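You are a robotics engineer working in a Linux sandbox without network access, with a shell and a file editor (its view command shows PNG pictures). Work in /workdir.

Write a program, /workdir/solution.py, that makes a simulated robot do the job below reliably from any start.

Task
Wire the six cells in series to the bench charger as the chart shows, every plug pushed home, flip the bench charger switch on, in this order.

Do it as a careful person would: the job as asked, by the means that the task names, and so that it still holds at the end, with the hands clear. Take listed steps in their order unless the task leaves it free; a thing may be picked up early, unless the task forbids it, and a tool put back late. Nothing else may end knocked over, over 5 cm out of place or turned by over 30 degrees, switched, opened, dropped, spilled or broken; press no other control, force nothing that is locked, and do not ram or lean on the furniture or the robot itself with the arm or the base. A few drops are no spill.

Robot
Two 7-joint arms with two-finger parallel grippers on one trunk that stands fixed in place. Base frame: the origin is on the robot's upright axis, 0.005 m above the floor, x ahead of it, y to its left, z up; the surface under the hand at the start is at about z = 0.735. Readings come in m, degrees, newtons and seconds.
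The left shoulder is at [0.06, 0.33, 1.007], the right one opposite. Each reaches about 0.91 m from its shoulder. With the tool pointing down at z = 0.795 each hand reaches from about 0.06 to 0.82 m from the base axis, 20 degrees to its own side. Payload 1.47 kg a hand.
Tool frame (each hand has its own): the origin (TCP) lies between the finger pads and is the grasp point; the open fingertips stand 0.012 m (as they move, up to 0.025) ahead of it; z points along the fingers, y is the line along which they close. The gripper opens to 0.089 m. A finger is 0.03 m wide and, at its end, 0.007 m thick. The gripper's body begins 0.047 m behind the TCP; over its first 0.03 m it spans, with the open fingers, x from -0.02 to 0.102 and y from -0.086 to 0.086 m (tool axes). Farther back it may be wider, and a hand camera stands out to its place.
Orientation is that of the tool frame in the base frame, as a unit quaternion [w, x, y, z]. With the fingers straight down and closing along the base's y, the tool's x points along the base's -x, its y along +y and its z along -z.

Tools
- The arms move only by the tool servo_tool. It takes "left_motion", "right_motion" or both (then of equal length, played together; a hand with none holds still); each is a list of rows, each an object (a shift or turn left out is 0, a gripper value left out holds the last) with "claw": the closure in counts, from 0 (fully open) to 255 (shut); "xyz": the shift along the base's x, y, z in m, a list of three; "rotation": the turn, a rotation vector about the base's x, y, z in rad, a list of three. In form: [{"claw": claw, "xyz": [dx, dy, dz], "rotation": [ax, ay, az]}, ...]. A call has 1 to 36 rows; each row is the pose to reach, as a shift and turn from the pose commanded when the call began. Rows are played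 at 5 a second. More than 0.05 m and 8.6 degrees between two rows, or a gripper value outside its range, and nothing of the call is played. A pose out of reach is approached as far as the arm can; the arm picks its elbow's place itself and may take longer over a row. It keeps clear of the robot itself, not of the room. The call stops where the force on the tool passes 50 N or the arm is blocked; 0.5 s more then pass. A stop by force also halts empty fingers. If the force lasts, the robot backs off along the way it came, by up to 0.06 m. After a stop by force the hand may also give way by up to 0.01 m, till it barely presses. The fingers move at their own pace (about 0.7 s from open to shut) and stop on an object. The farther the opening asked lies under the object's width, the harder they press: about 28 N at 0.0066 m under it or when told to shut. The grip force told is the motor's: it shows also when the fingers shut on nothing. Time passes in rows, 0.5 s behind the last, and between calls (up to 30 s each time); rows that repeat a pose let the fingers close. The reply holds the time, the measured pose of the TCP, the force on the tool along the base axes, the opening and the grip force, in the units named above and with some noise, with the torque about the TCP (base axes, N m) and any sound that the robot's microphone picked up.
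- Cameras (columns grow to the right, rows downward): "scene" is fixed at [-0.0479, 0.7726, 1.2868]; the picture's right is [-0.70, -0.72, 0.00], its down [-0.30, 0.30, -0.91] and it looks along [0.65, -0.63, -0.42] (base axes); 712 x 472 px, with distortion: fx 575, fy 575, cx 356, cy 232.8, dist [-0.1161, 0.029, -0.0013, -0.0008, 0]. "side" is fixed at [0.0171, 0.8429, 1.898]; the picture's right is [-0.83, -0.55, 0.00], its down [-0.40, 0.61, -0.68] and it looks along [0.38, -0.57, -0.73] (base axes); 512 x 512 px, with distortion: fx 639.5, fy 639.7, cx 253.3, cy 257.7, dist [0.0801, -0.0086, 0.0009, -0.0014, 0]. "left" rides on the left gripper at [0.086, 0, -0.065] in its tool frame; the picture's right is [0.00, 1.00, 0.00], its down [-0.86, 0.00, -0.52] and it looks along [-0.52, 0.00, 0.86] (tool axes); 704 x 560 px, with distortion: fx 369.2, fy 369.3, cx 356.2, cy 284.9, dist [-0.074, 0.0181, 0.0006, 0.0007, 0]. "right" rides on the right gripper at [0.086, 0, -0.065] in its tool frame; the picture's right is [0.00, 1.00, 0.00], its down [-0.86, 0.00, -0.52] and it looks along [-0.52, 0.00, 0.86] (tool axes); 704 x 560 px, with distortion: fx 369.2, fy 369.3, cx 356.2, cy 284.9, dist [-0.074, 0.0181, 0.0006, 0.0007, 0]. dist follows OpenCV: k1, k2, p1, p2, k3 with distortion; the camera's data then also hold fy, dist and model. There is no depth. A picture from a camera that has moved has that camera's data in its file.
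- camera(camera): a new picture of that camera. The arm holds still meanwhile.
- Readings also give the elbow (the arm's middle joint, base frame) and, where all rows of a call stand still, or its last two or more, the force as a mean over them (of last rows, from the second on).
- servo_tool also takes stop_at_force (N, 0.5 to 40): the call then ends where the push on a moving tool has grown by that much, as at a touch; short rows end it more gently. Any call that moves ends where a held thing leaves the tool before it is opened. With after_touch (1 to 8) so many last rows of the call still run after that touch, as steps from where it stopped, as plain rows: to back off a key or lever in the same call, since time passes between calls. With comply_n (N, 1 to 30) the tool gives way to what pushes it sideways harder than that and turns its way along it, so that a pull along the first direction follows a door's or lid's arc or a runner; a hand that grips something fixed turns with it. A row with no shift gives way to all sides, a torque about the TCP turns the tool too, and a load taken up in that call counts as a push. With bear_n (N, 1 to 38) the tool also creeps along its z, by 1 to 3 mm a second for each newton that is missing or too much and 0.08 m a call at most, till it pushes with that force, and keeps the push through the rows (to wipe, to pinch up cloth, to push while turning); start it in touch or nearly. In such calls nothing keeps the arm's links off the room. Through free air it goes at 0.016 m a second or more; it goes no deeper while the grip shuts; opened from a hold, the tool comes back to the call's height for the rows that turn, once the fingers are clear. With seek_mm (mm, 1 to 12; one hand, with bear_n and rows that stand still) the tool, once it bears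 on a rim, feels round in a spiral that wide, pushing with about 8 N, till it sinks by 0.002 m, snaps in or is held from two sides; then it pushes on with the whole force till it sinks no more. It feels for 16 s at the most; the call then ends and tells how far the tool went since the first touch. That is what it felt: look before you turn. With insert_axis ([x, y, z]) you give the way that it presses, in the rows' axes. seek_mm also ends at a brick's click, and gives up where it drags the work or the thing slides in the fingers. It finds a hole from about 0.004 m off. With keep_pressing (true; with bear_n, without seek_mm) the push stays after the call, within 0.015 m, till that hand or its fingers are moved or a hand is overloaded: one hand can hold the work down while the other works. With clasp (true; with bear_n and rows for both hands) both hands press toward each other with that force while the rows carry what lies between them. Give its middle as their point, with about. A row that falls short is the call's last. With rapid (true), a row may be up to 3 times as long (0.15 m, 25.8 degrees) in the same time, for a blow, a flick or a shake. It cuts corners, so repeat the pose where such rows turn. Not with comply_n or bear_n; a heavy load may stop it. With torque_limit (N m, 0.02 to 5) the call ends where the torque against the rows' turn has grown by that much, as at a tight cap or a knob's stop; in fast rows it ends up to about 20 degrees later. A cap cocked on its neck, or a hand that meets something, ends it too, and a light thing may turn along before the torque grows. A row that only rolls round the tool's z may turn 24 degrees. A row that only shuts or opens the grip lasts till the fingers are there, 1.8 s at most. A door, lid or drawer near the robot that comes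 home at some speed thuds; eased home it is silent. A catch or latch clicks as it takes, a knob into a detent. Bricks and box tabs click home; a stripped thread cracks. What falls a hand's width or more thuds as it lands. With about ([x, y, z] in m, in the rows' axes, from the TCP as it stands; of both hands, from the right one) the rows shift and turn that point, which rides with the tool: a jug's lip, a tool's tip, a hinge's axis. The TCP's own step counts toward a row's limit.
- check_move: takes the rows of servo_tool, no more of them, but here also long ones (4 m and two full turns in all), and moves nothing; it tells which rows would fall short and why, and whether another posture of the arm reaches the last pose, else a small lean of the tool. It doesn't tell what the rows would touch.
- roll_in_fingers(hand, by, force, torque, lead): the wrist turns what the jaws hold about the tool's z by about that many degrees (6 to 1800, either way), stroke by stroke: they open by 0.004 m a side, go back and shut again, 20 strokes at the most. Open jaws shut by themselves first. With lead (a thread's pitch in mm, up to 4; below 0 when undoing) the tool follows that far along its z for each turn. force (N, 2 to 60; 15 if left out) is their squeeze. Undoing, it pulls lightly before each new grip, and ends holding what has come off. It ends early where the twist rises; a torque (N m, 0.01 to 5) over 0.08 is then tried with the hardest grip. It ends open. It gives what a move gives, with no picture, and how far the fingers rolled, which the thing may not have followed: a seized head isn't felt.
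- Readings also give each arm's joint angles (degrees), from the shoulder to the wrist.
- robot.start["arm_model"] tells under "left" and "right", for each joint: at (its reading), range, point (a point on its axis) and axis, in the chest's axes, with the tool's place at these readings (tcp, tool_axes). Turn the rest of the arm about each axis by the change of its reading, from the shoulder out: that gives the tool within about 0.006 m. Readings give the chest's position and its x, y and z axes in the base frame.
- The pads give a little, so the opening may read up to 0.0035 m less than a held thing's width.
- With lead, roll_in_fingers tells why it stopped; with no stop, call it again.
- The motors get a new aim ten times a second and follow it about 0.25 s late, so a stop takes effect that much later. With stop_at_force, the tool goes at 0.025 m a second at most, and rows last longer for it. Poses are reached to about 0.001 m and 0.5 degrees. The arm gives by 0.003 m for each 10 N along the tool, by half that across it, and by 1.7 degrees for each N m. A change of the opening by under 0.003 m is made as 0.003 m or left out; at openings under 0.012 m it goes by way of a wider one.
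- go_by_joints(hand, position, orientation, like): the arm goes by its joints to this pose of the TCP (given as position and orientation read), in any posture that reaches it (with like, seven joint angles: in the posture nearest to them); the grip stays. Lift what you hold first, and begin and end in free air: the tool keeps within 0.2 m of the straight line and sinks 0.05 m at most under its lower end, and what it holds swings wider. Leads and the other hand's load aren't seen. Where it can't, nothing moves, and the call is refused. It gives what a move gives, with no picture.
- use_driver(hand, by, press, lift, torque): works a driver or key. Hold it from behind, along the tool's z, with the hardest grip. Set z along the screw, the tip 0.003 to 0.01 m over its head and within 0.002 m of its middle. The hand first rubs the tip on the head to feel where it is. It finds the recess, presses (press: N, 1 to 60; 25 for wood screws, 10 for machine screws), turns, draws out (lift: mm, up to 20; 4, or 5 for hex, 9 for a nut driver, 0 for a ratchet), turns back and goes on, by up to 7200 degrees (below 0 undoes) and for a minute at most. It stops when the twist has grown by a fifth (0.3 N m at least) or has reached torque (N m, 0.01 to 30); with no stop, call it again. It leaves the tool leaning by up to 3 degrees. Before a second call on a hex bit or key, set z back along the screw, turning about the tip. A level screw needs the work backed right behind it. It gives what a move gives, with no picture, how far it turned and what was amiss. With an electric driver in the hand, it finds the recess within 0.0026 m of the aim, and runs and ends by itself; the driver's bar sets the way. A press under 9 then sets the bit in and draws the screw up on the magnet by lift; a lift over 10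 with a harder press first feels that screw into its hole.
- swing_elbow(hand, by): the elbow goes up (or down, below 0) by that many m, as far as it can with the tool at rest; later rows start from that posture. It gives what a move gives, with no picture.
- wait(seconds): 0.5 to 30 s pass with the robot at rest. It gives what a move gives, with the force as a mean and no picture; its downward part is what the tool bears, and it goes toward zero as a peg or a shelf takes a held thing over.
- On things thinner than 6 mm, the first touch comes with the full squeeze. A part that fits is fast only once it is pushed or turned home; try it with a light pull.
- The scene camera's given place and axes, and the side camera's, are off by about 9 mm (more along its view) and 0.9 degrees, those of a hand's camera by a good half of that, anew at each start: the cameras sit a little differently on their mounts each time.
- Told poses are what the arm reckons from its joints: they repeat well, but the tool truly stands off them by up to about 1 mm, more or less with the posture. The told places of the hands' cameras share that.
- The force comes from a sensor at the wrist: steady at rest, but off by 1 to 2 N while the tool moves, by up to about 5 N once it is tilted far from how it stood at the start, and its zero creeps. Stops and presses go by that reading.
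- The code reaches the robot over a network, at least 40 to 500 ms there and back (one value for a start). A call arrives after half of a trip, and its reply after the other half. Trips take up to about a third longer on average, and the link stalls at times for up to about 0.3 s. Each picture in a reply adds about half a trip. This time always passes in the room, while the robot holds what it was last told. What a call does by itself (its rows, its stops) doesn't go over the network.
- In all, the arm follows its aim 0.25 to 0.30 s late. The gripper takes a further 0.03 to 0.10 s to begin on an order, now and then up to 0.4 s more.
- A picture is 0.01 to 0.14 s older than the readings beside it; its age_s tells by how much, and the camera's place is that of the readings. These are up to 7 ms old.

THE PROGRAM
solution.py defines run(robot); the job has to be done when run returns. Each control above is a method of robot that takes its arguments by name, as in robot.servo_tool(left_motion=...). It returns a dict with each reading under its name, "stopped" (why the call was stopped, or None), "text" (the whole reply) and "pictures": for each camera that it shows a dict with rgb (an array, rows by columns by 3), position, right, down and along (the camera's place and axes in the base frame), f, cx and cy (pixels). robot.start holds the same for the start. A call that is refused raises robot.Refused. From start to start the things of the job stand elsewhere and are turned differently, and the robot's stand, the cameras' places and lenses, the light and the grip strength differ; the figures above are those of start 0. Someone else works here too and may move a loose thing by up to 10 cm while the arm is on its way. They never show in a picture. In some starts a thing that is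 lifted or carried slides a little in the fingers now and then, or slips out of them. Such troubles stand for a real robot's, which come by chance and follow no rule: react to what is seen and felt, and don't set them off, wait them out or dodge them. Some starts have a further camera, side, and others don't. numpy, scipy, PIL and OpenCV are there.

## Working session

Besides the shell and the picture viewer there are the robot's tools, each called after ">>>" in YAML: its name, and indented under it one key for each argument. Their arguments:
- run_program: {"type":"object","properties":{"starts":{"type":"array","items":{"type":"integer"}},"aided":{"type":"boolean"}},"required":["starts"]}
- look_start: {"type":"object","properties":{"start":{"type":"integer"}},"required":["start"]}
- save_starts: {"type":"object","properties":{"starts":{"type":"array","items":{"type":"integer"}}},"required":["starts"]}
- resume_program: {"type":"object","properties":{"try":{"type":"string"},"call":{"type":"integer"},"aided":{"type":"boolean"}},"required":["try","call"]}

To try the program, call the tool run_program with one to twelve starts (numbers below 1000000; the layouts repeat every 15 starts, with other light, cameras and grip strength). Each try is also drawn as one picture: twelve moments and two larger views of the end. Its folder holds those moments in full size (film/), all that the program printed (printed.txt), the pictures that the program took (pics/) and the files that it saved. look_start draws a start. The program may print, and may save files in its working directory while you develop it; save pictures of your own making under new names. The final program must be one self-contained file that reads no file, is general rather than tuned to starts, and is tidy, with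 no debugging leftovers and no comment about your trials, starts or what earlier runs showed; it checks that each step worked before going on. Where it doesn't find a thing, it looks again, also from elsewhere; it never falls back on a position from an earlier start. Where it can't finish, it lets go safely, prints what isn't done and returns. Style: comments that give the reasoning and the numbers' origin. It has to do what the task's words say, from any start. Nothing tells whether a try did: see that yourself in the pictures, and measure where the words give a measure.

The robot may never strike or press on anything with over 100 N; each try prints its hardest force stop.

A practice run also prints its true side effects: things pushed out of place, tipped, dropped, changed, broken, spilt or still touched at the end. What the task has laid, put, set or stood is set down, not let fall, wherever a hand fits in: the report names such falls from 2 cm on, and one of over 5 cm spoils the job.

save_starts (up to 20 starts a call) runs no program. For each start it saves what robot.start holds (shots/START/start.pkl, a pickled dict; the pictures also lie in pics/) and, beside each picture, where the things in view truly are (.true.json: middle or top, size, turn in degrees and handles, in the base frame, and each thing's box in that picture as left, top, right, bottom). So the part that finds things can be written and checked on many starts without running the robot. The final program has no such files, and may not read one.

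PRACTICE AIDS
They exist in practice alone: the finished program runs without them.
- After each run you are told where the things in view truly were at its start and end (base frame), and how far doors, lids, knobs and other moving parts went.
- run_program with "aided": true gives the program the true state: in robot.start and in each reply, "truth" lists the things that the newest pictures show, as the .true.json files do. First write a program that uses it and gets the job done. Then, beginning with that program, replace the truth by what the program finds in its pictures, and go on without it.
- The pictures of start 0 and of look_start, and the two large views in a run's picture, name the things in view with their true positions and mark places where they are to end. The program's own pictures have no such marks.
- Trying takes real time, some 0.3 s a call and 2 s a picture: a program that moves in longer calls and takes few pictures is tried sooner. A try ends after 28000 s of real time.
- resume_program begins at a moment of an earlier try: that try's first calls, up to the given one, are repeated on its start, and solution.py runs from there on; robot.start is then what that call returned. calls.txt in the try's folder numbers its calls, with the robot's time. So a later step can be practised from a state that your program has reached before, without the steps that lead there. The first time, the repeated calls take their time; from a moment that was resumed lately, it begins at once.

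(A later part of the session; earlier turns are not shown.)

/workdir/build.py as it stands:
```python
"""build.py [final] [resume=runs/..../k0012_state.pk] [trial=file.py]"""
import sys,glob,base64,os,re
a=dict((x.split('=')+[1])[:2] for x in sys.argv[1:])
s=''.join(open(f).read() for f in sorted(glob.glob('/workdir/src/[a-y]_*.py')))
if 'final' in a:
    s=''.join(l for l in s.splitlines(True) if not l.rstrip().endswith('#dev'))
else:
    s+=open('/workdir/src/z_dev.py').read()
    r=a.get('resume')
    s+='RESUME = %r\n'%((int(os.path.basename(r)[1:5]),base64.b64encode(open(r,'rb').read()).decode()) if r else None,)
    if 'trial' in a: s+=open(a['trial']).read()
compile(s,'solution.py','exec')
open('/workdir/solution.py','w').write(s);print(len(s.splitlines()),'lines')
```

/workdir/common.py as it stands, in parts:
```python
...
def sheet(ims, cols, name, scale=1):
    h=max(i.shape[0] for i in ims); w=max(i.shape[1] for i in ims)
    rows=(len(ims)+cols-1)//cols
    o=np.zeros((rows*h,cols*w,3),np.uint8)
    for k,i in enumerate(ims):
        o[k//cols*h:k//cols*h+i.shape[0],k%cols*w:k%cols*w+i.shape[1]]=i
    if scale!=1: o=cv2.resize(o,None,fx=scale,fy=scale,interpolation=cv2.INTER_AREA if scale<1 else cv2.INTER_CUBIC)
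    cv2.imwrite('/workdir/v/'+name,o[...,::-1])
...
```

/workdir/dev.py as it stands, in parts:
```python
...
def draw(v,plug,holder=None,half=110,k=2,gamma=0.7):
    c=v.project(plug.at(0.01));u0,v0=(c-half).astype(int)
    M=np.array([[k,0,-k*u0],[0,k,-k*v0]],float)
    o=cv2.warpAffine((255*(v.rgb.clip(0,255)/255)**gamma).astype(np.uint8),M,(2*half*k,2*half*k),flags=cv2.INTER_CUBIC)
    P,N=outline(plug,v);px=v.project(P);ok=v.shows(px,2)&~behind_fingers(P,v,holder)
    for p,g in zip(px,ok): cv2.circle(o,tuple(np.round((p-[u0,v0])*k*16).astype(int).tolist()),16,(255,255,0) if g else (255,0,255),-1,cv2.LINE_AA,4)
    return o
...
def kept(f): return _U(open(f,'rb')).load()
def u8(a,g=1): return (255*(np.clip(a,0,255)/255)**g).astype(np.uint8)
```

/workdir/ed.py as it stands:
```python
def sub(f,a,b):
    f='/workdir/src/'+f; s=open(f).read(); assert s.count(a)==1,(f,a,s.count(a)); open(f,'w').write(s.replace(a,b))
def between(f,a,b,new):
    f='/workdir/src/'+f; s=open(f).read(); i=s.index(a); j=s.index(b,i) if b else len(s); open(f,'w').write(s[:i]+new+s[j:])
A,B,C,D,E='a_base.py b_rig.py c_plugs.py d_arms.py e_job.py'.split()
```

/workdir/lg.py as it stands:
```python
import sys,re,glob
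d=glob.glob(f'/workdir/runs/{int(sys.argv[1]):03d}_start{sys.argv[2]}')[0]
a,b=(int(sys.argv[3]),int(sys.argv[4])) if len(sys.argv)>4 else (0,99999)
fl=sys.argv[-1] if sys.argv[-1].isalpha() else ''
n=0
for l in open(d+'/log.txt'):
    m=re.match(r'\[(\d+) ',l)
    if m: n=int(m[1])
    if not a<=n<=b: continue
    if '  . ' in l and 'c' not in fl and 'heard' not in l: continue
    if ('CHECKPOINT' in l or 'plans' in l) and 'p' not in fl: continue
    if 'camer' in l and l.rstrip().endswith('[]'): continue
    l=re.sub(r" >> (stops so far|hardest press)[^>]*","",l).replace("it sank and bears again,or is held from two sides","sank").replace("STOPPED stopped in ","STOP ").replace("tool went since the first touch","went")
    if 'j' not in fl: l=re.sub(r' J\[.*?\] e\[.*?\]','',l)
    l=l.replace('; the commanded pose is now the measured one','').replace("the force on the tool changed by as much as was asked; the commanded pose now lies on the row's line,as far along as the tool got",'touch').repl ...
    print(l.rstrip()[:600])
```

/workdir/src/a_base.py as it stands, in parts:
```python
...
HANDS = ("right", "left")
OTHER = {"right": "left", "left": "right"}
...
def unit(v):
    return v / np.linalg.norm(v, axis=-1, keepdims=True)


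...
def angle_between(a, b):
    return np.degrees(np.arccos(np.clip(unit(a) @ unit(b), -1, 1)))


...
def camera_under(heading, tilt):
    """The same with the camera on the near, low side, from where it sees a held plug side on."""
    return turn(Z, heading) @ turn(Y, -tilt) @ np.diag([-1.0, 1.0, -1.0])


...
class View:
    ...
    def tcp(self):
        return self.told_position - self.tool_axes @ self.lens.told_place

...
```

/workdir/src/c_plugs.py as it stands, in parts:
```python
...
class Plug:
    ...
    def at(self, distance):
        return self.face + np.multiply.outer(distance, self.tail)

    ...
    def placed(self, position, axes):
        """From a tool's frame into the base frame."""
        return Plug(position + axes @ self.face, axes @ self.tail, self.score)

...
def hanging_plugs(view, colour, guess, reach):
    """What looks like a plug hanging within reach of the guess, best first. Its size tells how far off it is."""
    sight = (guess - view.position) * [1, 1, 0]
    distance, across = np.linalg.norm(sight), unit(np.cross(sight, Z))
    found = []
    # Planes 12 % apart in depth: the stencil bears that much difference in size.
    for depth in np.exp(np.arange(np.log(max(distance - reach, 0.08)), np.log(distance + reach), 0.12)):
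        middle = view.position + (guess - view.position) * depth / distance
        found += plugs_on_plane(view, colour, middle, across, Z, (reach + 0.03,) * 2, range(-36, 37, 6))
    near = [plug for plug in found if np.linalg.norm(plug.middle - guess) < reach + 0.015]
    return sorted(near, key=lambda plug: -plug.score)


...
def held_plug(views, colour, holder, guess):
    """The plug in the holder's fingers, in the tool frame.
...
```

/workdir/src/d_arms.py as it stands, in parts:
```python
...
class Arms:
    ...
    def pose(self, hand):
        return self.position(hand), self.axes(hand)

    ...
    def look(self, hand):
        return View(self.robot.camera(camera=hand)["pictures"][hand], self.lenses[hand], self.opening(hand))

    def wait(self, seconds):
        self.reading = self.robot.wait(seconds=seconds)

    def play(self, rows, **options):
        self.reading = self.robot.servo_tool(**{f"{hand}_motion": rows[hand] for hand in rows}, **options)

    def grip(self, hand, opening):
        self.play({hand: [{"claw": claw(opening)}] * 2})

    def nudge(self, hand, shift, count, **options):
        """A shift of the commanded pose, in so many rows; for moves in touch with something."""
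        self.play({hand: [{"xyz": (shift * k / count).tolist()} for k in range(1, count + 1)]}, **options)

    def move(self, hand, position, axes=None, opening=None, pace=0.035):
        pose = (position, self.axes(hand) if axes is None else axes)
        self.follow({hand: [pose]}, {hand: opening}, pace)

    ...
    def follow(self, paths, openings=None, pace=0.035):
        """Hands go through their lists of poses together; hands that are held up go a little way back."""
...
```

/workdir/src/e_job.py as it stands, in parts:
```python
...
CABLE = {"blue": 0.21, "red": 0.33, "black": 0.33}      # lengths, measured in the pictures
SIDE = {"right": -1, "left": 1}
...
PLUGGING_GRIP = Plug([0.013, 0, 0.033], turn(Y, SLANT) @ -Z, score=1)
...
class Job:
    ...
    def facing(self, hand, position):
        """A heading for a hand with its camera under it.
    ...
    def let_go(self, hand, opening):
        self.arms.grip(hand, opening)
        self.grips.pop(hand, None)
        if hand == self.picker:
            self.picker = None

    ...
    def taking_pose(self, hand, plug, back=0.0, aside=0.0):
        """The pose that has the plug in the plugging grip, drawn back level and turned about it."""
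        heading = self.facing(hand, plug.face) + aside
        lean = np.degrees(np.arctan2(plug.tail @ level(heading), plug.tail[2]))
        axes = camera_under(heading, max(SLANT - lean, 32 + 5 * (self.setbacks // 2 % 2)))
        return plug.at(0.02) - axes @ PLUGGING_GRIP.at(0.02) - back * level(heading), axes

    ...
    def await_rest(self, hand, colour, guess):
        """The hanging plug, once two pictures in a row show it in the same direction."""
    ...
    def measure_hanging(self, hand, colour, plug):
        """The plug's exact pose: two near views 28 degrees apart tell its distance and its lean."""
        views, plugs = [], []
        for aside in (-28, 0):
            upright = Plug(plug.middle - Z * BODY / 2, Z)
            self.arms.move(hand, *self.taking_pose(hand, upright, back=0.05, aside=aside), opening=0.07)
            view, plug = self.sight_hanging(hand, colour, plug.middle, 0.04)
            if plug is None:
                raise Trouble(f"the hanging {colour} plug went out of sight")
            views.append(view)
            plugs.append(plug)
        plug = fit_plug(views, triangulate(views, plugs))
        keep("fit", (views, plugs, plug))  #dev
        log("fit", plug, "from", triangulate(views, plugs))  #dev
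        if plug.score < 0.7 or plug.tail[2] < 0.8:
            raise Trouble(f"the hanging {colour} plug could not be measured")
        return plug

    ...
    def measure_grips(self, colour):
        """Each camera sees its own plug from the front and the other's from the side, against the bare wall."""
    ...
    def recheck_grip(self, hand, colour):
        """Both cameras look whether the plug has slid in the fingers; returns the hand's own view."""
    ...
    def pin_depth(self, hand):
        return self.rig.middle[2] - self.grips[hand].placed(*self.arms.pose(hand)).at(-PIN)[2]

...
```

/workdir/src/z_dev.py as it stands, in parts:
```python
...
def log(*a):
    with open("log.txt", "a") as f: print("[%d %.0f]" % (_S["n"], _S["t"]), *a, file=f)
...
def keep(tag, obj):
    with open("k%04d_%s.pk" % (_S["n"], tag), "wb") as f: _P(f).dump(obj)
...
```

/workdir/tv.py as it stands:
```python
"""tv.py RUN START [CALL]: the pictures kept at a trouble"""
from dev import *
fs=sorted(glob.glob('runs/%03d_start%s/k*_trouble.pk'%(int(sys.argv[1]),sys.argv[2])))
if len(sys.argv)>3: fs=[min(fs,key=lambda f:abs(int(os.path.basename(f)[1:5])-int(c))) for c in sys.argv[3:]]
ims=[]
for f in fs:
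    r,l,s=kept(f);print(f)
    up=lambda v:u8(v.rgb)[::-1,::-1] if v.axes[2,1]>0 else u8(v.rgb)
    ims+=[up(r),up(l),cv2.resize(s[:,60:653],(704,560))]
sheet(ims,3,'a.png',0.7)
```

```bash
cd /workdir && python - <<'EOF'
from ed import *
sub(C,"range(-36, 37, 6))","range(-54, 55, 6))")
sub(E,"plug.tail[2] < 0.8:","plug.tail[2] < 0.5:")
EOF
cat > tr_str.py <<'EOF'
def snap(job):
    keep("trouble", [job.arms.look(hand) for hand in HANDS] + [job.arms.robot.camera(camera="scene")["pictures"]["scene"]["rgb"]])
def relax(job, hand, colour, force):
    a = job.arms; holder = OTHER[hand]; grip = job.grips[holder]; own = job.grips[hand]
    station = job.station(hand, colour)
    axes = camera_under({"right": 20, "left": -120}[holder], -8)
    tail = axes @ grip.tail
    out, down = 0.07 - 0.04 * tail[2], CABLE[colour] + 0.008 - 0.065 * tail[2]
    position = station - out * unit(tail * [1, 1, 0]) + down * Z - axes @ grip.middle
    ax = camera_under(job.facing(hand, station), min(angle_between(own.tail, -Z), 55))
    p = station - ax @ own.middle
    side = SIDE[hand] * 0.05 * Y
    a.follow({holder: [(position - side, axes), (position, axes)], hand: [(p + side + 0.05 * Z, ax), (p, ax)]})
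    snap(job)
    if force:
        a.nudge(hand, -0.07 * Z, 24, stop_at_force=force)
        log("taut", np.linalg.norm(own.placed(*a.pose(hand)).at(0.04) - grip.placed(*a.pose(holder)).at(0.04)))
        a.wait(1)
        snap(job)
        a.move(hand, p, ax, pace=0.01)
    job.let_go(hand, 0.05)
    a.move(hand, p - 0.05 * unit(ax[:, 2] * [1, 1, 0]))
    plug = job.measure_hanging(hand, colour, job.await_rest(hand, colour, station))
    snap(job)
    a.move(hand, *job.taking_pose(hand, plug, back=0.035), opening=0.04)
    a.move(hand, *job.taking_pose(hand, plug), pace=0.015)
    a.grip(hand, 0); job.grips[hand] = PLUGGING_GRIP
    job.measure_grips(colour)
def trial(robot):
    job = Job(robot)
    job.measure_grips(COL)
    relax(job, "left", COL, 0)
    relax(job, "right", COL, 3)
    relax(job, "left", COL, 3)
    relax(job, "right", COL, 0)
COL = "red"
EOF
ls runs/014_start111/*state* | head -6; python build.py resume=runs/014_start111/k0072_state.pk trial=tr_str.py
```

```text
runs/014_start111/k0000_state.pk
runs/014_start111/k0032_state.pk
runs/014_start111/k0043_state.pk
runs/014_start111/k0056_state.pk
runs/014_start111/k0059_state.pk
runs/014_start111/k0072_state.pk
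1392 lines
```

>>> resume_program:
  try: "014_start111"
  call: 72

```text
start 111: the program ran to its end; ended at 240 s after 104 calls; force stops 0; side effects: st red a is still touched; st red b is still touched; picture: runs/016_start111/film.png
truly, at the start (base frame, m): blue lead middle [0.48, 0.267, 0.74]; blue plug middle [0.417, 0.322, 0.743], turned -117.0 degrees; blue plug middle [0.398, 0.285, 0.743], turned -117.0 degrees; blue lead middle [0.642, 0.363, 0.74]; blue plug middle [0.563, 0.393, 0.743], turned -96.0 degrees; blue plug middle [0.558, 0.352, 0.743], turned -96.0 degrees; blue lead middle [0.501, 0.43, 0.74]; blue plug middle [0.419, 0.453, 0.743], turned -92.0 degrees; blue plug middle [0.418, 0.412, 0.743], turned -92.0 degrees; blue lead middle [0.789, 0.346, 0.74]; blue plug middle [0.706, 0.365, 0.743], turned -88.0 degrees; blue plug middle [0.707, 0.323, 0.743], turned -89.0 degrees; blue lead middle [0.858, 0.426, 0.74]; blue plug middle [0.776, 0.447, 0.743], turned -90.0 degrees; blue plug middle [0.776, 0.405, 0.743], turned -90.0 degrees; red lead middle [0.564, -0.194, 0.74]
truly, at the end (base frame, m): blue lead middle [0.48, 0.267, 0.74]; blue plug middle [0.417, 0.322, 0.743], turned -117.0 degrees; blue plug middle [0.398, 0.285, 0.743], turned -117.0 degrees; blue lead middle [0.642, 0.363, 0.74]; blue plug middle [0.563, 0.393, 0.743], turned -96.0 degrees; blue plug middle [0.558, 0.352, 0.743], turned -96.0 degrees; blue lead middle [0.501, 0.43, 0.74]; blue plug middle [0.419, 0.453, 0.743], turned -92.0 degrees; blue plug middle [0.418, 0.412, 0.743], turned -92.0 degrees; blue lead middle [0.789, 0.346, 0.74]; blue plug middle [0.706, 0.365, 0.743], turned -88.0 degrees; blue plug middle [0.707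, 0.323, 0.743], turned -89.0 degrees; blue lead middle [0.858, 0.426, 0.74]; blue plug middle [0.776, 0.447, 0.743], turned -90.0 degrees; blue plug middle [0.776, 0.405, 0.743], turned -90.0 degrees; red lead middle [0.485, 0.139, 0.931]
calls 176 sim 240.1 real 482
```

```bash
cd /workdir && python sm.py 16; grep -E "taut|stop_at" runs/016_start111/log.txt | cut -c1-130; python tv.py 16 111 >/dev/null; cat > t5.py <<'EOF'
from dev import *
fs=sorted(glob.glob('runs/%03d_start%s/k*_trouble.pk'%(int(sys.argv[1]),sys.argv[2])))
ims=[]
up=lambda v:u8(v.rgb)[::-1,::-1] if v.axes[2,1]>0 else u8(v.rgb)
for f in fs:
    r,l,s=kept(f);v=r if r.tcp[2]<l.tcp[2] else l
    ims+=[up(v)[:400,100:600]]
sheet(ims,5,'a.png',0.6)
EOF
python t5.py 16 111
```

```text
== runs/016_start111
 R44 s0.94 L39 s0.53 [89]lean28@-46 s0.81 R44 s0.84 L59 s0.90 [117]lean14@-111 s0.96 R37 s0.87 L59 s0.84 [145]lean24@21 s0.96 R38 s0.97 L35 s0.75 [167]lean47@-156 s0.79 R37 s0.77 L39 s0.87
[103 153]   . servo {'stop_at_force': 3} 9s | R [0.4283,0.0475,0.9157] F[0.9,1.9,2.3] op 0.0119/28 J[59,2,-8,134,-75,28,-75] e[0.1
[103 153] taut 0.3331423890816694
[131 188]   . servo {'stop_at_force': 3} 10s | L [0.4342,0.0831,0.843] F[0.4,0.3,1.9] op 0.0119/27 J[22,1,1,150,116,37,32] e[0.11,
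[131 188] taut 0.3259500096675568
```

View /workdir/v/a.png

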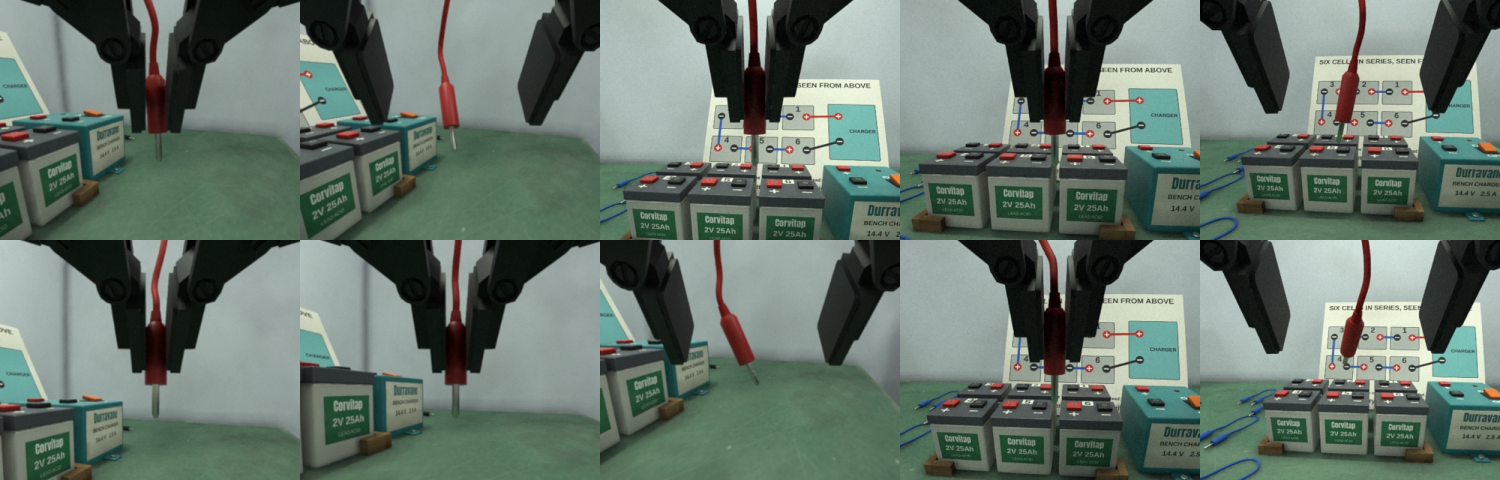

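```bash
cd /workdir && cat > pushes.py <<'EOF'
import glob,re,numpy as np,sys,collections
def nums(s): return [float(x) for x in re.findall(r'-?\d+\.\d*(?:e-?\d+)?',s)]
C=collections.Counter()
for d in sorted(glob.glob('runs/%03d_start*'%int(sys.argv[1]))):
    L=open(d+'/log.txt').read().split('\n');o=d[-3:]+':'
    for i,l in enumerate(L):
        if '] entered' in l:
            v=nums(l);p=L[i+1];t=int(p.split(']')[0].split()[1])-int(l.split(']')[0].split()[1])
            why=re.sub(r'[-\d.]+','#',p[p.find('STOPPED'):].split('>>')[0])[:150].replace('left','H').replace('right','H');C[why]+=1
            F=nums(re.search(r' F\[.*?\]',p)[0])
            o+=' %.0f/%.0fN-%s%s%ds,%.0fN'%(v[2]*1e3,v[5],'abcdefgh'[list(C).index(why)],'*' if 'snap' in p.split('>>',1)[-1] else '',t,F[2])
    print(o)
for k,(w,n) in enumerate(C.items()): print('abcdefgh'[k],n,w)
EOF
python pushes.py 14; python pushes.py 12; python lg.py 14 102 153 164 c | cut -c1-330
```

```text
101: 2/0N-a*3s,0N 5/2N-a3s,-0N 2/0N-a*4s,2N 5/3N-a3s,1N 6/0N-a5s,1N 2/-1N-a3s,-0N 1/0N-a3s,2N 3/-1N-a4s,-2N 2/1N-a4s,0N 6/-1N-a4s,-0N 0/-1N-a4s,-1N 3/-1N-a3s,0N 1/-1N-a5s,0N 6/2N-a4s,-0N -0/-1N-a5s,-1N
102: 5/3N-a3s,-0N 6/3N-a5s,2N 6/3N-b17s,8N 6/3N-b18s,8N
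103: 7/2N-a*3s,0N 6/3N-a3s,1N 2/-1N-a*5s,0N 6/3N-a3s,2N 6/2N-a*3s,1N 6/3N-a3s,1N
104: 7/3N-a*6s,1N 7/2N-a*4s,1N 6/0N-b14s,8N
105: 6/3N-a3s,-2N 6/2N-a3s,1N 1/-1N-a*6s,0N 6/3N-a3s,-0N 1/-1N-a5s,-1N 2/-1N-a4s,-0N 6/2N-a4s,0N 5/-1N-b15s,6N 6/0N-a5s,0N 2/0N-a3s,-0N 1/0N-a7s,0N
106: 5/-0N-a5s,1N 6/2N-a*4s,2N 7/3N-a*4s,1N 6/3N-a3s,-0N 2/-0N-a4s,1N 6/1N-a3s,1N
108: 6/1N-a3s,0N 2/0N-a3s,1N 6/2N-a3s,0N
109: 7/2N-a*3s,0N 2/-0N-a*16s,1N 6/-0N-a3s,0N 1/-1N-a4s,0N 2/-1N-a*4s,-0N 6/2N-a3s,1N 2/-1N-a3s,-0N 7/1N-a*3s,-0N 6/2N-a*5s,1N 6/2N-a3s,-1N 6/-0N-a2s,-1N 6/2N-a*4s,0N 2/0N-a*4s,-0N 6/2N-a*3s,0N
110:
111:
112: 6/3N-a*3s,-2N 6/3N-a*4s,2N 8/2N-a*3s,1N 2/1N-a3s,1N 5/0N-a4s,-0N 6/1N-a3s,2N 2/-0N-a3s,0N 6/4N-a4s,1N 3/-0N-a4s,0N 2/-0N-a*4s,0N 2/0N-a*3s,1N 7/3N-a*5s,0N 4/0N-a4s,0N 2/0N-a3s,1N
113: 5/0N-a7s,0N 2/0N-a3s,0N 2/0N-a4s,1N 7/3N-a2s,1N 5/4N-a3s,1N
a 77 STOPPED stopped in row # (H hand): it sank and bears again,or is held from two sides; the commanded pose is now the measured one 
b 4 ]
rt0: 5/-0N-a*11s,-1N 6/1N-a*5s,2N 6/3N-a*5s,1N 6/1N-a*5s,2N 7/2N-a*5s,0N 6/4N-a*4s,4N 6/3N-a*8s,1N 6/4N-a*4s,1N 6/0N-a*5s,0N 7/4N-a*5s,0N 7/0N-a*5s,-0N 6/1N-a*4s,2N
t13: 5/1N-a*4s,3N 6/2N-a*5s,3N 2/1N-a*4s,2N 6/2N-a*3s,3N 0/1N-a8s,2N
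rt2: 5/1N-a*4s,1N 3/0N-a*6s,3N 5/-0N-a*7s,1N 6/1N-a*4s,3N 6/2N-b*3s,-0N 6/1N-a*3s,2N 6/-1N-a*4s,-1N 7/3N-a*4s,-2N 6/0N-a*10s,-0N 7/3N-a*4s,3N 6/3N-a*3s,1N 6/4N-a*4s,-0N 6/3N-a*4s,1N 6/3N-a*5s,5N
rt7: 6/3N-a*7s,2N 6/3N-a*4s,1N
a 32 STOPPED stopped in row # (H hand): it sank and bears again,or is held from two sides; the commanded pose is now the measured one 
b 1 STOPPED stopped in row # (H hand): the force on the tool passed its limit at # N (the readings are from after the stop); the commanded pose is now
[153 316] held right Plug([0.0132 0.0002 0.0332], [-0.633 -0.003 -0.774], 0.97) slant 39.3 tip [0.0246 0.0003 0.0472]
[153 316] held left Plug([0.0127 0.0003 0.0336], [-0.63  -0.016 -0.777], 0.97) slant 39.0 tip [0.024  0.0006 0.0475]
[154 322]   . servo  12s | R [0.6976,-0.0283,0.9174] F[0.0,-0.2,-0.3] op 0.0120/28 | L [0.6983,0.1031,0.9317] F[0.7,0.5,0.5] op 0.0116/28
[156 322] again right Plug([0.0138 0.0002 0.033 ], [-0.654  0.002 -0.756], 0.94) tip moved [ 0.0009 -0.0001 -0.0005]
[157 326]   . servo  6s | R [0.6975,-0.0281,0.8896] F[0.1,-0.5,0.0] op 0.0116/27
[158 328]   . servo {'stop_at_force': 4} 5s | R [0.6978,-0.0287,0.8807] F[-0.8,-0.9,3.0] op 0.0116/27
[158 328] entered [-0.0001  0.0004  0.0061] [-0.8 -0.9  3. ]
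[159 345]   . servo {'bear_n': 16,'seek_mm': 4} 64s | R [0.6983,-0.0289,0.8802] F[-2.3,-0.4,7.8] op 0.0116/28 >> the right went: [0.0005,-0.0003,-0.0004]
[159 345] push 16 [ 0.6983 -0.0289  0.8802] False
[160 362]   . servo {'bear_n': 26,'seek_mm': 4} 62s | R [0.6989,-0.0294,0.8797] F[-0.8,-0.3,8.0] op 0.0116/28 >> the right went: [0.0003,-0.0005,-0.0003]
[160 362] push 26 [ 0.6989 -0.0294  0.8797] False
[161 379]   . servo {'bear_n': 37,'seek_mm': 4} 61s | R [0.6994,-0.0296,0.8795] F[-0.7,0.6,7.0] op 0.0116/28 >> the right went: [0.0005,-0.0003,-0.0002]
[161 379] push 37 [ 0.6994 -0.0296  0.8795] False
[163 379] again right Plug([0.0113 0.0001 0.0341], [-0.583  0.004 -0.812], 0.95) tip moved [-0.0028 -0.0002  0.0016]
[163 379] NOTE no snap; depth 0.006615255506664308
[164 383]   . servo  9s | R [0.6986,-0.0318,0.8989] F[0.2,-0.3,-0.3] op 0.0116/28
[164 383] TROUBLE the plug did not snap into 1-
```

```bash
cd /workdir && cat > tr_push.py <<'EOF'
def trial(robot):
    job = Job(robot); a = job.arms; hand = "right"
    a.play({hand: [{"xyz": [0, 0, 0]}] * 10}, bear_n=22, insert_axis=[0, 0, -1])
    job.recheck_grip(hand, "blue"); log("depth", job.pin_depth(hand))
    a.play({hand: [{"xyz": [0, 0, 0]}] * 10}, bear_n=37, insert_axis=[0, 0, -1])
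    job.recheck_grip(hand, "blue"); log("depth", job.pin_depth(hand))
EOF
ls runs/014_start102/*state* | sed -n 10,12p; python build.py resume=runs/014_start102/k0150_state.pk trial=tr_push.py
```

```text
runs/014_start102/k0134_state.pk
runs/014_start102/k0137_state.pk
runs/014_start102/k0150_state.pk
1362 lines
```

>>> resume_program:
  try: "014_start102"
  call: 158
  aided: true

```text
start 102: the program ran to its end; ended at 337 s after 7 calls; force stops 0; side effects: st link3 a is still touched; st link3 b is still touched; picture: runs/017_start102/film.png
truly, at the start (base frame, m): blue lead middle [0.683, 0.258, 0.741]; blue plug middle [0.604, 0.239, 0.744], turned -57.0 degrees; blue plug middle [0.627, 0.204, 0.744], turned -57.0 degrees; blue lead middle [0.671, 0.323, 0.741]; blue plug middle [0.591, 0.351, 0.744], turned -95.0 degrees; blue plug middle [0.588, 0.309, 0.744], turned -95.0 degrees; blue lead middle [0.674, 0.424, 0.741]; blue plug middle [0.59, 0.434, 0.744], turned -83.0 degrees; blue plug middle [0.595, 0.393, 0.744], turned -83.0 degrees; blue lead middle [0.81, 0.245, 0.741]; blue plug middle [0.731, 0.274, 0.744], turned -96.0 degrees; blue plug middle [0.726, 0.232, 0.744], turned -96.0 degrees; blue lead middle [0.854, 0.38, 0.741]; blue plug middle [0.77, 0.365, 0.744], turned -66.0 degrees; blue plug middle [0.787, 0.327, 0.744], turned -66.0 degrees; red lead middle [0.652, -0.296, 0.741]
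truly, at the end (base frame, m): blue lead middle [0.683, 0.258, 0.741]; blue plug middle [0.604, 0.239, 0.744], turned -57.0 degrees; blue plug middle [0.627, 0.204, 0.744], turned -57.0 degrees; blue lead middle [0.671, 0.323, 0.741]; blue plug middle [0.591, 0.351, 0.744], turned -95.0 degrees; blue plug middle [0.588, 0.309, 0.744], turned -95.0 degrees; blue lead middle [0.743, 0.035, 0.924]; blue plug middle [0.703, 0.093, 0.909], turned 131.0 degrees; blue plug middle [0.721, -0.03, 0.856], turned -39.0 degrees; blue lead middle [0.81, 0.245, 0.741]; blue plug middle [0.731, 0.274, 0.744], turned -96.0 degrees; blue plug middle [0.726, 0.232, 0.744], turned -96.0 degrees; blue lead middle [0.854, 0.38, 0.741]; blue plug middle [0.77, 0.365, 0.744], turned -66.0 degrees; blue plug middle [0.787, 0.327, 0.744], turned -66.0 degrees; red lead middle [0.775, -0.106, 0.87]
calls 157 sim 336.2 real 658
```

```bash
cd /workdir && python lg.py 17 102 c | cut -c1-400; cat > sv.py <<'EOF'
"""sv.py RUN START CALL...: own and other view at a socket"""
from dev import *
ims=[]
for c in sys.argv[3:]:
    a,b,col,rig,g=kept('runs/%03d_start%s/k%04d_socket.pk'%(int(sys.argv[1]),sys.argv[2],int(c)))
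    h=(a.tcp,a.tool_axes);p=held_plug([a,b],col,h,g).placed(*h)
    ims+=[draw(v,p,h,half=100,k=2)[::-1,::-1] for v in (a,b)]
sheet(ims,4,'a.png',1)
EOF
ls runs/017_start102/*socket*; python sv.py 17 102 154 157
```

```text
[151 329]   . wait {'seconds': 0.5} 3s | R [0.6978,-0.0285,0.8805] F[-0.8,-0.8,2.8] op 0.0116/28 | L [0.698,0.1027,0.932] F[0.8,0.5,0.4] op 0.0116/28
[152 332]   . servo {'bear_n': 22} 8s | R [0.7004,-0.0283,0.8802] F[-4.0,-3.8,21.0] op 0.0120/28
[153 332]   . camer {'camera': 'right'} 2s[[0.703,0.093,0.909],[0.712,-0.029,0.857]]
[154 332]   . camer {'camera': 'left'} 2s[[0.703,0.093,0.909],[0.712,-0.029,0.857]]
[154 332] again right Plug([0.0139 0.     0.0327], [-0.651  0.009 -0.759], 0.93) tip moved [ 0.0013 -0.0002 -0.0007]
[154 332] depth 0.006060115216378836
[155 336]   . servo {'bear_n': 37} 13s | R [0.707,-0.0285,0.8645] F[2.8,-4.4,27.9] op 0.0116/28
[156 336]   . camer {'camera': 'right'} 2s[[0.703,0.093,0.909],[0.721,-0.03,0.856]]
[157 336]   . camer {'camera': 'left'} 2s[[0.703,0.093,0.909],[0.721,-0.03,0.856]]
[157 336] again right Plug([-0.0011  0.0001  0.0255], [-0.313 -0.016 -0.95 ], 0.58) tip moved [-0.0198  0.0003 -0.0044]
[157 336] depth 0.02151584728257705
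runs/017_start102/k0154_socket.pk
runs/017_start102/k0157_socket.pk
```

View /workdir/v/a.png

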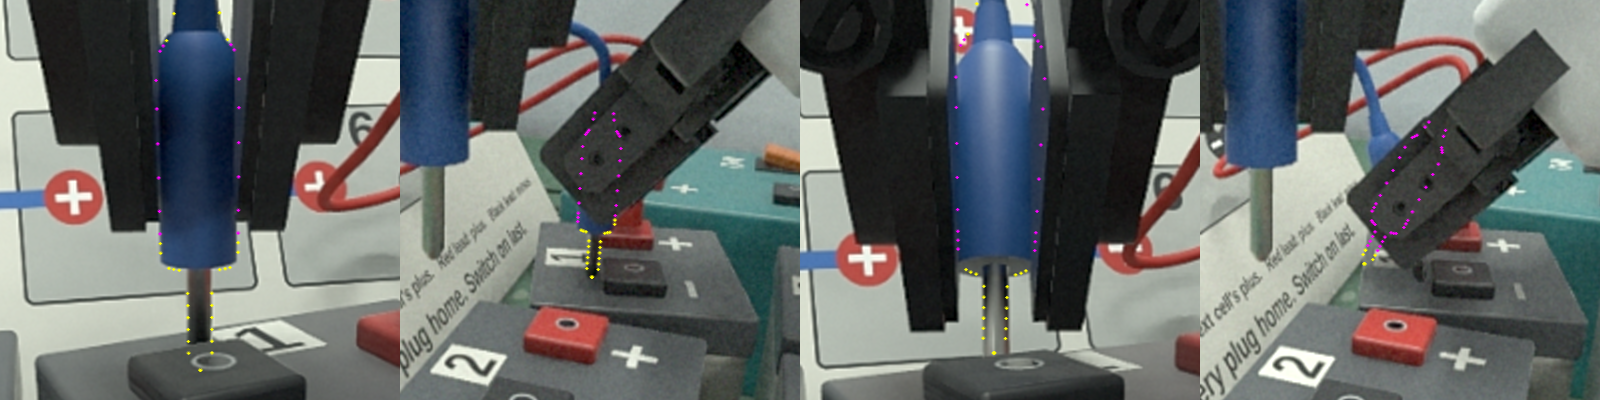

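```bash
cd /workdir && python lg.py 14 104 149 158 c | cut -c1-330;  python lg.py 14 105 274 280 c | cut -c1-330; python lg.py 12 2 215 221 c | cut -c1-330;  python lg.py 12 2 362 367 c | cut -c1-330; python lg.py 14 101 387 394 c | cut -c1-330
```

```text
[149 253] again right Plug([ 0.013  -0.0002  0.0333], [-0.614  0.004 -0.789], 0.94) tip moved [ 0.0002 -0.0001 -0.0001]
[149 253] socket moved 1- [0.0003 0.     0.    ]
[150 256]   . servo  7s | R [0.632,-0.0503,0.892] F[-0.5,-0.2,0.1] op 0.0119/28
[151 258]   . servo  4s | R [0.6333,-0.0511,0.8933] F[-0.2,-0.1,0.1] op 0.0119/28
[152 260]   . servo  5s | R [0.6319,-0.0502,0.892] F[-0.2,-0.1,0.1] op 0.0119/28
[153 262]   . servo {'stop_at_force': 4} 6s | R [0.6323,-0.0509,0.8834] F[0.0,-0.5,0.4] op 0.0119/28 STOP row 6 (right hand): touch
[153 262] entered [0.0001 0.0003 0.0061] [ 0.  -0.5  0.4]
[154 276]   . servo {'bear_n': 16,'seek_mm': 4} 52s | R [0.6218,-0.0451,0.8753] F[4.6,-0.6,8.4] op 0.0119/28 >> the right went: [-0.0105,0.0057,-0.0076]
[154 276] push 16 [ 0.6218 -0.0451  0.8753] False
[155 293]   . servo {'bear_n': 26,'seek_mm': 4} 67s | R [0.6204,-0.0427,0.8741] F[-2.2,4.2,5.9] op 0.0119/28 >> the right went: [-0.0016,0.0023,-0.0009]
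[155 293] push 26 [ 0.6204 -0.0427  0.8741] False
[156 309]   . servo {'bear_n': 37,'seek_mm': 4} 66s | R [0.6129,-0.0475,0.8738] F[5.8,-3.7,8.6] op 0.0119/28 >> the right went: [-0.0073,-0.0049,-0.0008]
[156 309] push 37 [ 0.6129 -0.0475  0.8738] False
[158 309] again right Plug([0.0069 0.     0.0333], [-0.367 -0.011 -0.93 ], 0.64) tip moved [-0.0104  0.0005  0.0024]
[158 309] NOTE no snap; depth 0.015494605224381397
[274 697] again left Plug([ 0.0138 -0.      0.0315], [-0.671  0.005 -0.742], 0.79) tip moved [ 0.0016 -0.0001 -0.0022]
[274 697] socket moved 3+ [-0.0028  0.0066  0.    ]
[275 701]   . servo  7s | L [0.6571,0.1775,0.8947] F[1.0,-1.1,-0.9] op 0.0116/28
[276 703]   . servo {'stop_at_force': 4} 6s | L [0.6573,0.1779,0.8867] F[1.0,-0.6,-1.1] op 0.0116/28 STOP row 6 (left hand): touch
[276 703] entered [ 0.     -0.0001  0.0048] [ 1.  -0.6 -1.1]
[277 718]   . servo {'bear_n': 16,'seek_mm': 4} 49s | L [0.6546,0.1664,0.8792] F[3.8,-1.0,6.5] op 0.0116/28 >> the left went: [-0.0025,-0.0116,-0.0059]
[277 718] push 16 [0.6546 0.1664 0.8792] False
[278 735]   . servo {'bear_n': 26,'seek_mm': 4} 62s | L [0.6549,0.168,0.8781] F[-0.5,1.6,8.2] op 0.0116/28 >> the left went: [0.0003,0.0015,-0.0011]
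[278 735] push 26 [0.6549 0.168  0.8781] False
[279 752]   . servo {'bear_n': 37,'seek_mm': 4} 61s | L [0.655,0.1687,0.8774] F[0.0,-1.7,6.5] op 0.0116/28 >> the left went: [-0.0001,0.0008,-0.0006]
[279 752] push 37 [0.655  0.1687 0.8774] False
[215 374]   . camer {'camera': 'left'} 1s[[0.718,0.195,0.917],[0.693,0.078,0.904],[0.685,-0.011,0.856],[0.69,0.036,0.856]]
[215 374] again right Plug([ 0.0121 -0.0001  0.0328], [-0.652  0.005 -0.758], 0.88) tip moved [ 0.0011 -0.     -0.0005]
[215 374] socket moved 2- [ 0.0003 -0.0001  0.    ]
[216 378]   . servo  6s | R [0.6835,0.0779,0.8988] F[0.5,-2.6,-0.2] op 0.0120/28
[217 379]   . servo  3s | R [0.683,0.077,0.9] F[0.7,-2.6,-0.5] op 0.0120/28
[218 381]   . servo  3s | R [0.6826,0.0782,0.8989] F[0.8,-2.6,-0.6] op 0.0120/28
[219 383]   . servo {'stop_at_force': 4} 4s | R [0.6831,0.0776,0.8903] F[0.3,-3.3,2.5] op 0.0120/28
[219 383] entered [-0.     -0.0002  0.0061] [ 0.3 -3.3  2.5]
[220 386]   . servo {'bear_n': 37,'seek_mm': 4} 10s | R [0.6833,0.0769,0.8735] F[1.7,-2.1,-0.1] op 0.0120/28 STOP row 2 (right hand): the force on the tool passed its limit at 50 N (the readings are from after the stop) >> the right went: [0.0002,-0.0006,-0.0162] >> heard: snap
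[220 386] pushed [-0.0002  0.0005  0.0229]
[221 388]   . servo  2s | R [0.6838,0.0774,0.8734] F[1.1,-2.7,-0.2] op 0.0208/0
[362 644]   . camer {'camera': 'right'} 1s[[0.7,0.126,0.856],[0.694,0.078,0.856],[0.685,-0.011,0.856],[0.69,0.036,0.856],[0.595,-0.001,0.856],[0.601,0.047,0.904]]
[362 644] again left Plug([ 0.0067 -0.0002  0.0416], [-0.657  0.005 -0.754], 1.00) tip moved [ 0.0003  0.0003 -0.0003]
[362 644] socket moved 5- [0.0002 0.0001 0.    ]
[363 648]   . servo  5s | L [0.59,0.065,0.9027] F[-0.3,0.3,0.6] op 0.0120/28
[364 650]   . servo {'stop_at_force': 4} 4s | L [0.5901,0.0649,0.8928] F[-0.9,0.7,3.1] op 0.0120/28
[364 650] entered [-0.0001  0.0001  0.0068] [-0.9  0.7  3.1]
[365 654]   . servo {'bear_n': 37,'seek_mm': 4} 14s | L [0.5901,0.0653,0.8662] F[-1.9,1.4,2.8] op 0.0120/28 STOP row 2 (left hand): sank >> the left went: [0.0001,0.0003,-0.0208] >> heard: snap
[365 654] pushed [-0.0001 -0.0003  0.0334]
[366 656]   . servo  3s | L [0.5899,0.0652,0.8662] F[-0.3,0.4,1.0] op 0.0208/0
[367 659]   . servo  2s | L [0.5289,0.2249,0.9351] F[0.1,0.5,0.2] op 0.0208/0
[387 890] again left Plug([0.0127 0.0001 0.0324], [-0.675 -0.002 -0.738], 1.00) tip moved [ 0.0007 -0.0003 -0.0008]
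[387 890] socket moved 5- [-0.0002  0.      0.    ]
[388 893]   . servo  7s | L [0.581,0.0328,0.8981] F[-0.2,2.4,-1.1] op 0.0116/28
[389 894]   . servo  4s | L [0.5811,0.0318,0.899] F[-0.1,2.3,-1.1] op 0.0116/28
[390 896]   . servo  4s | L [0.5813,0.0319,0.8981] F[0.0,2.3,-1.0] op 0.0116/28
[391 898]   . servo {'stop_at_force': 4} 5s | L [0.5813,0.0319,0.8899] F[0.1,1.8,-0.6] op 0.0116/28 STOP row 6 (left hand): touch
[391 898] entered [-0.0003  0.0002  0.0055] [ 0.1  1.8 -0.6]
[392 902]   . servo {'bear_n': 16,'seek_mm': 4} 10s | L [0.5814,0.0327,0.882] F[0.3,1.5,-0.3] op 0.0116/28 STOP row 2 (left hand): sank >> the left went: [0.0,0.0007,-0.0068]
[392 902] push 16 [0.5814 0.0327 0.882 ] False
[393 919]   . servo {'bear_n': 26,'seek_mm': 4} 50s | L [0.591,0.0279,0.8808] F[-4.3,7.4,7.6] op 0.0116/29 >> the left went: [0.0098,-0.0049,-0.001]
[393 919] push 26 [0.591  0.0279 0.8808] False
[394 936]   . servo {'bear_n': 37,'seek_mm': 4} 69s | L [0.5911,0.0287,0.8805] F[-4.2,3.3,7.3] op 0.0116/28 >> the left went: [0.0001,0.0008,-0.0004]
[394 936] push 37 [0.5911 0.0287 0.8805] False
```

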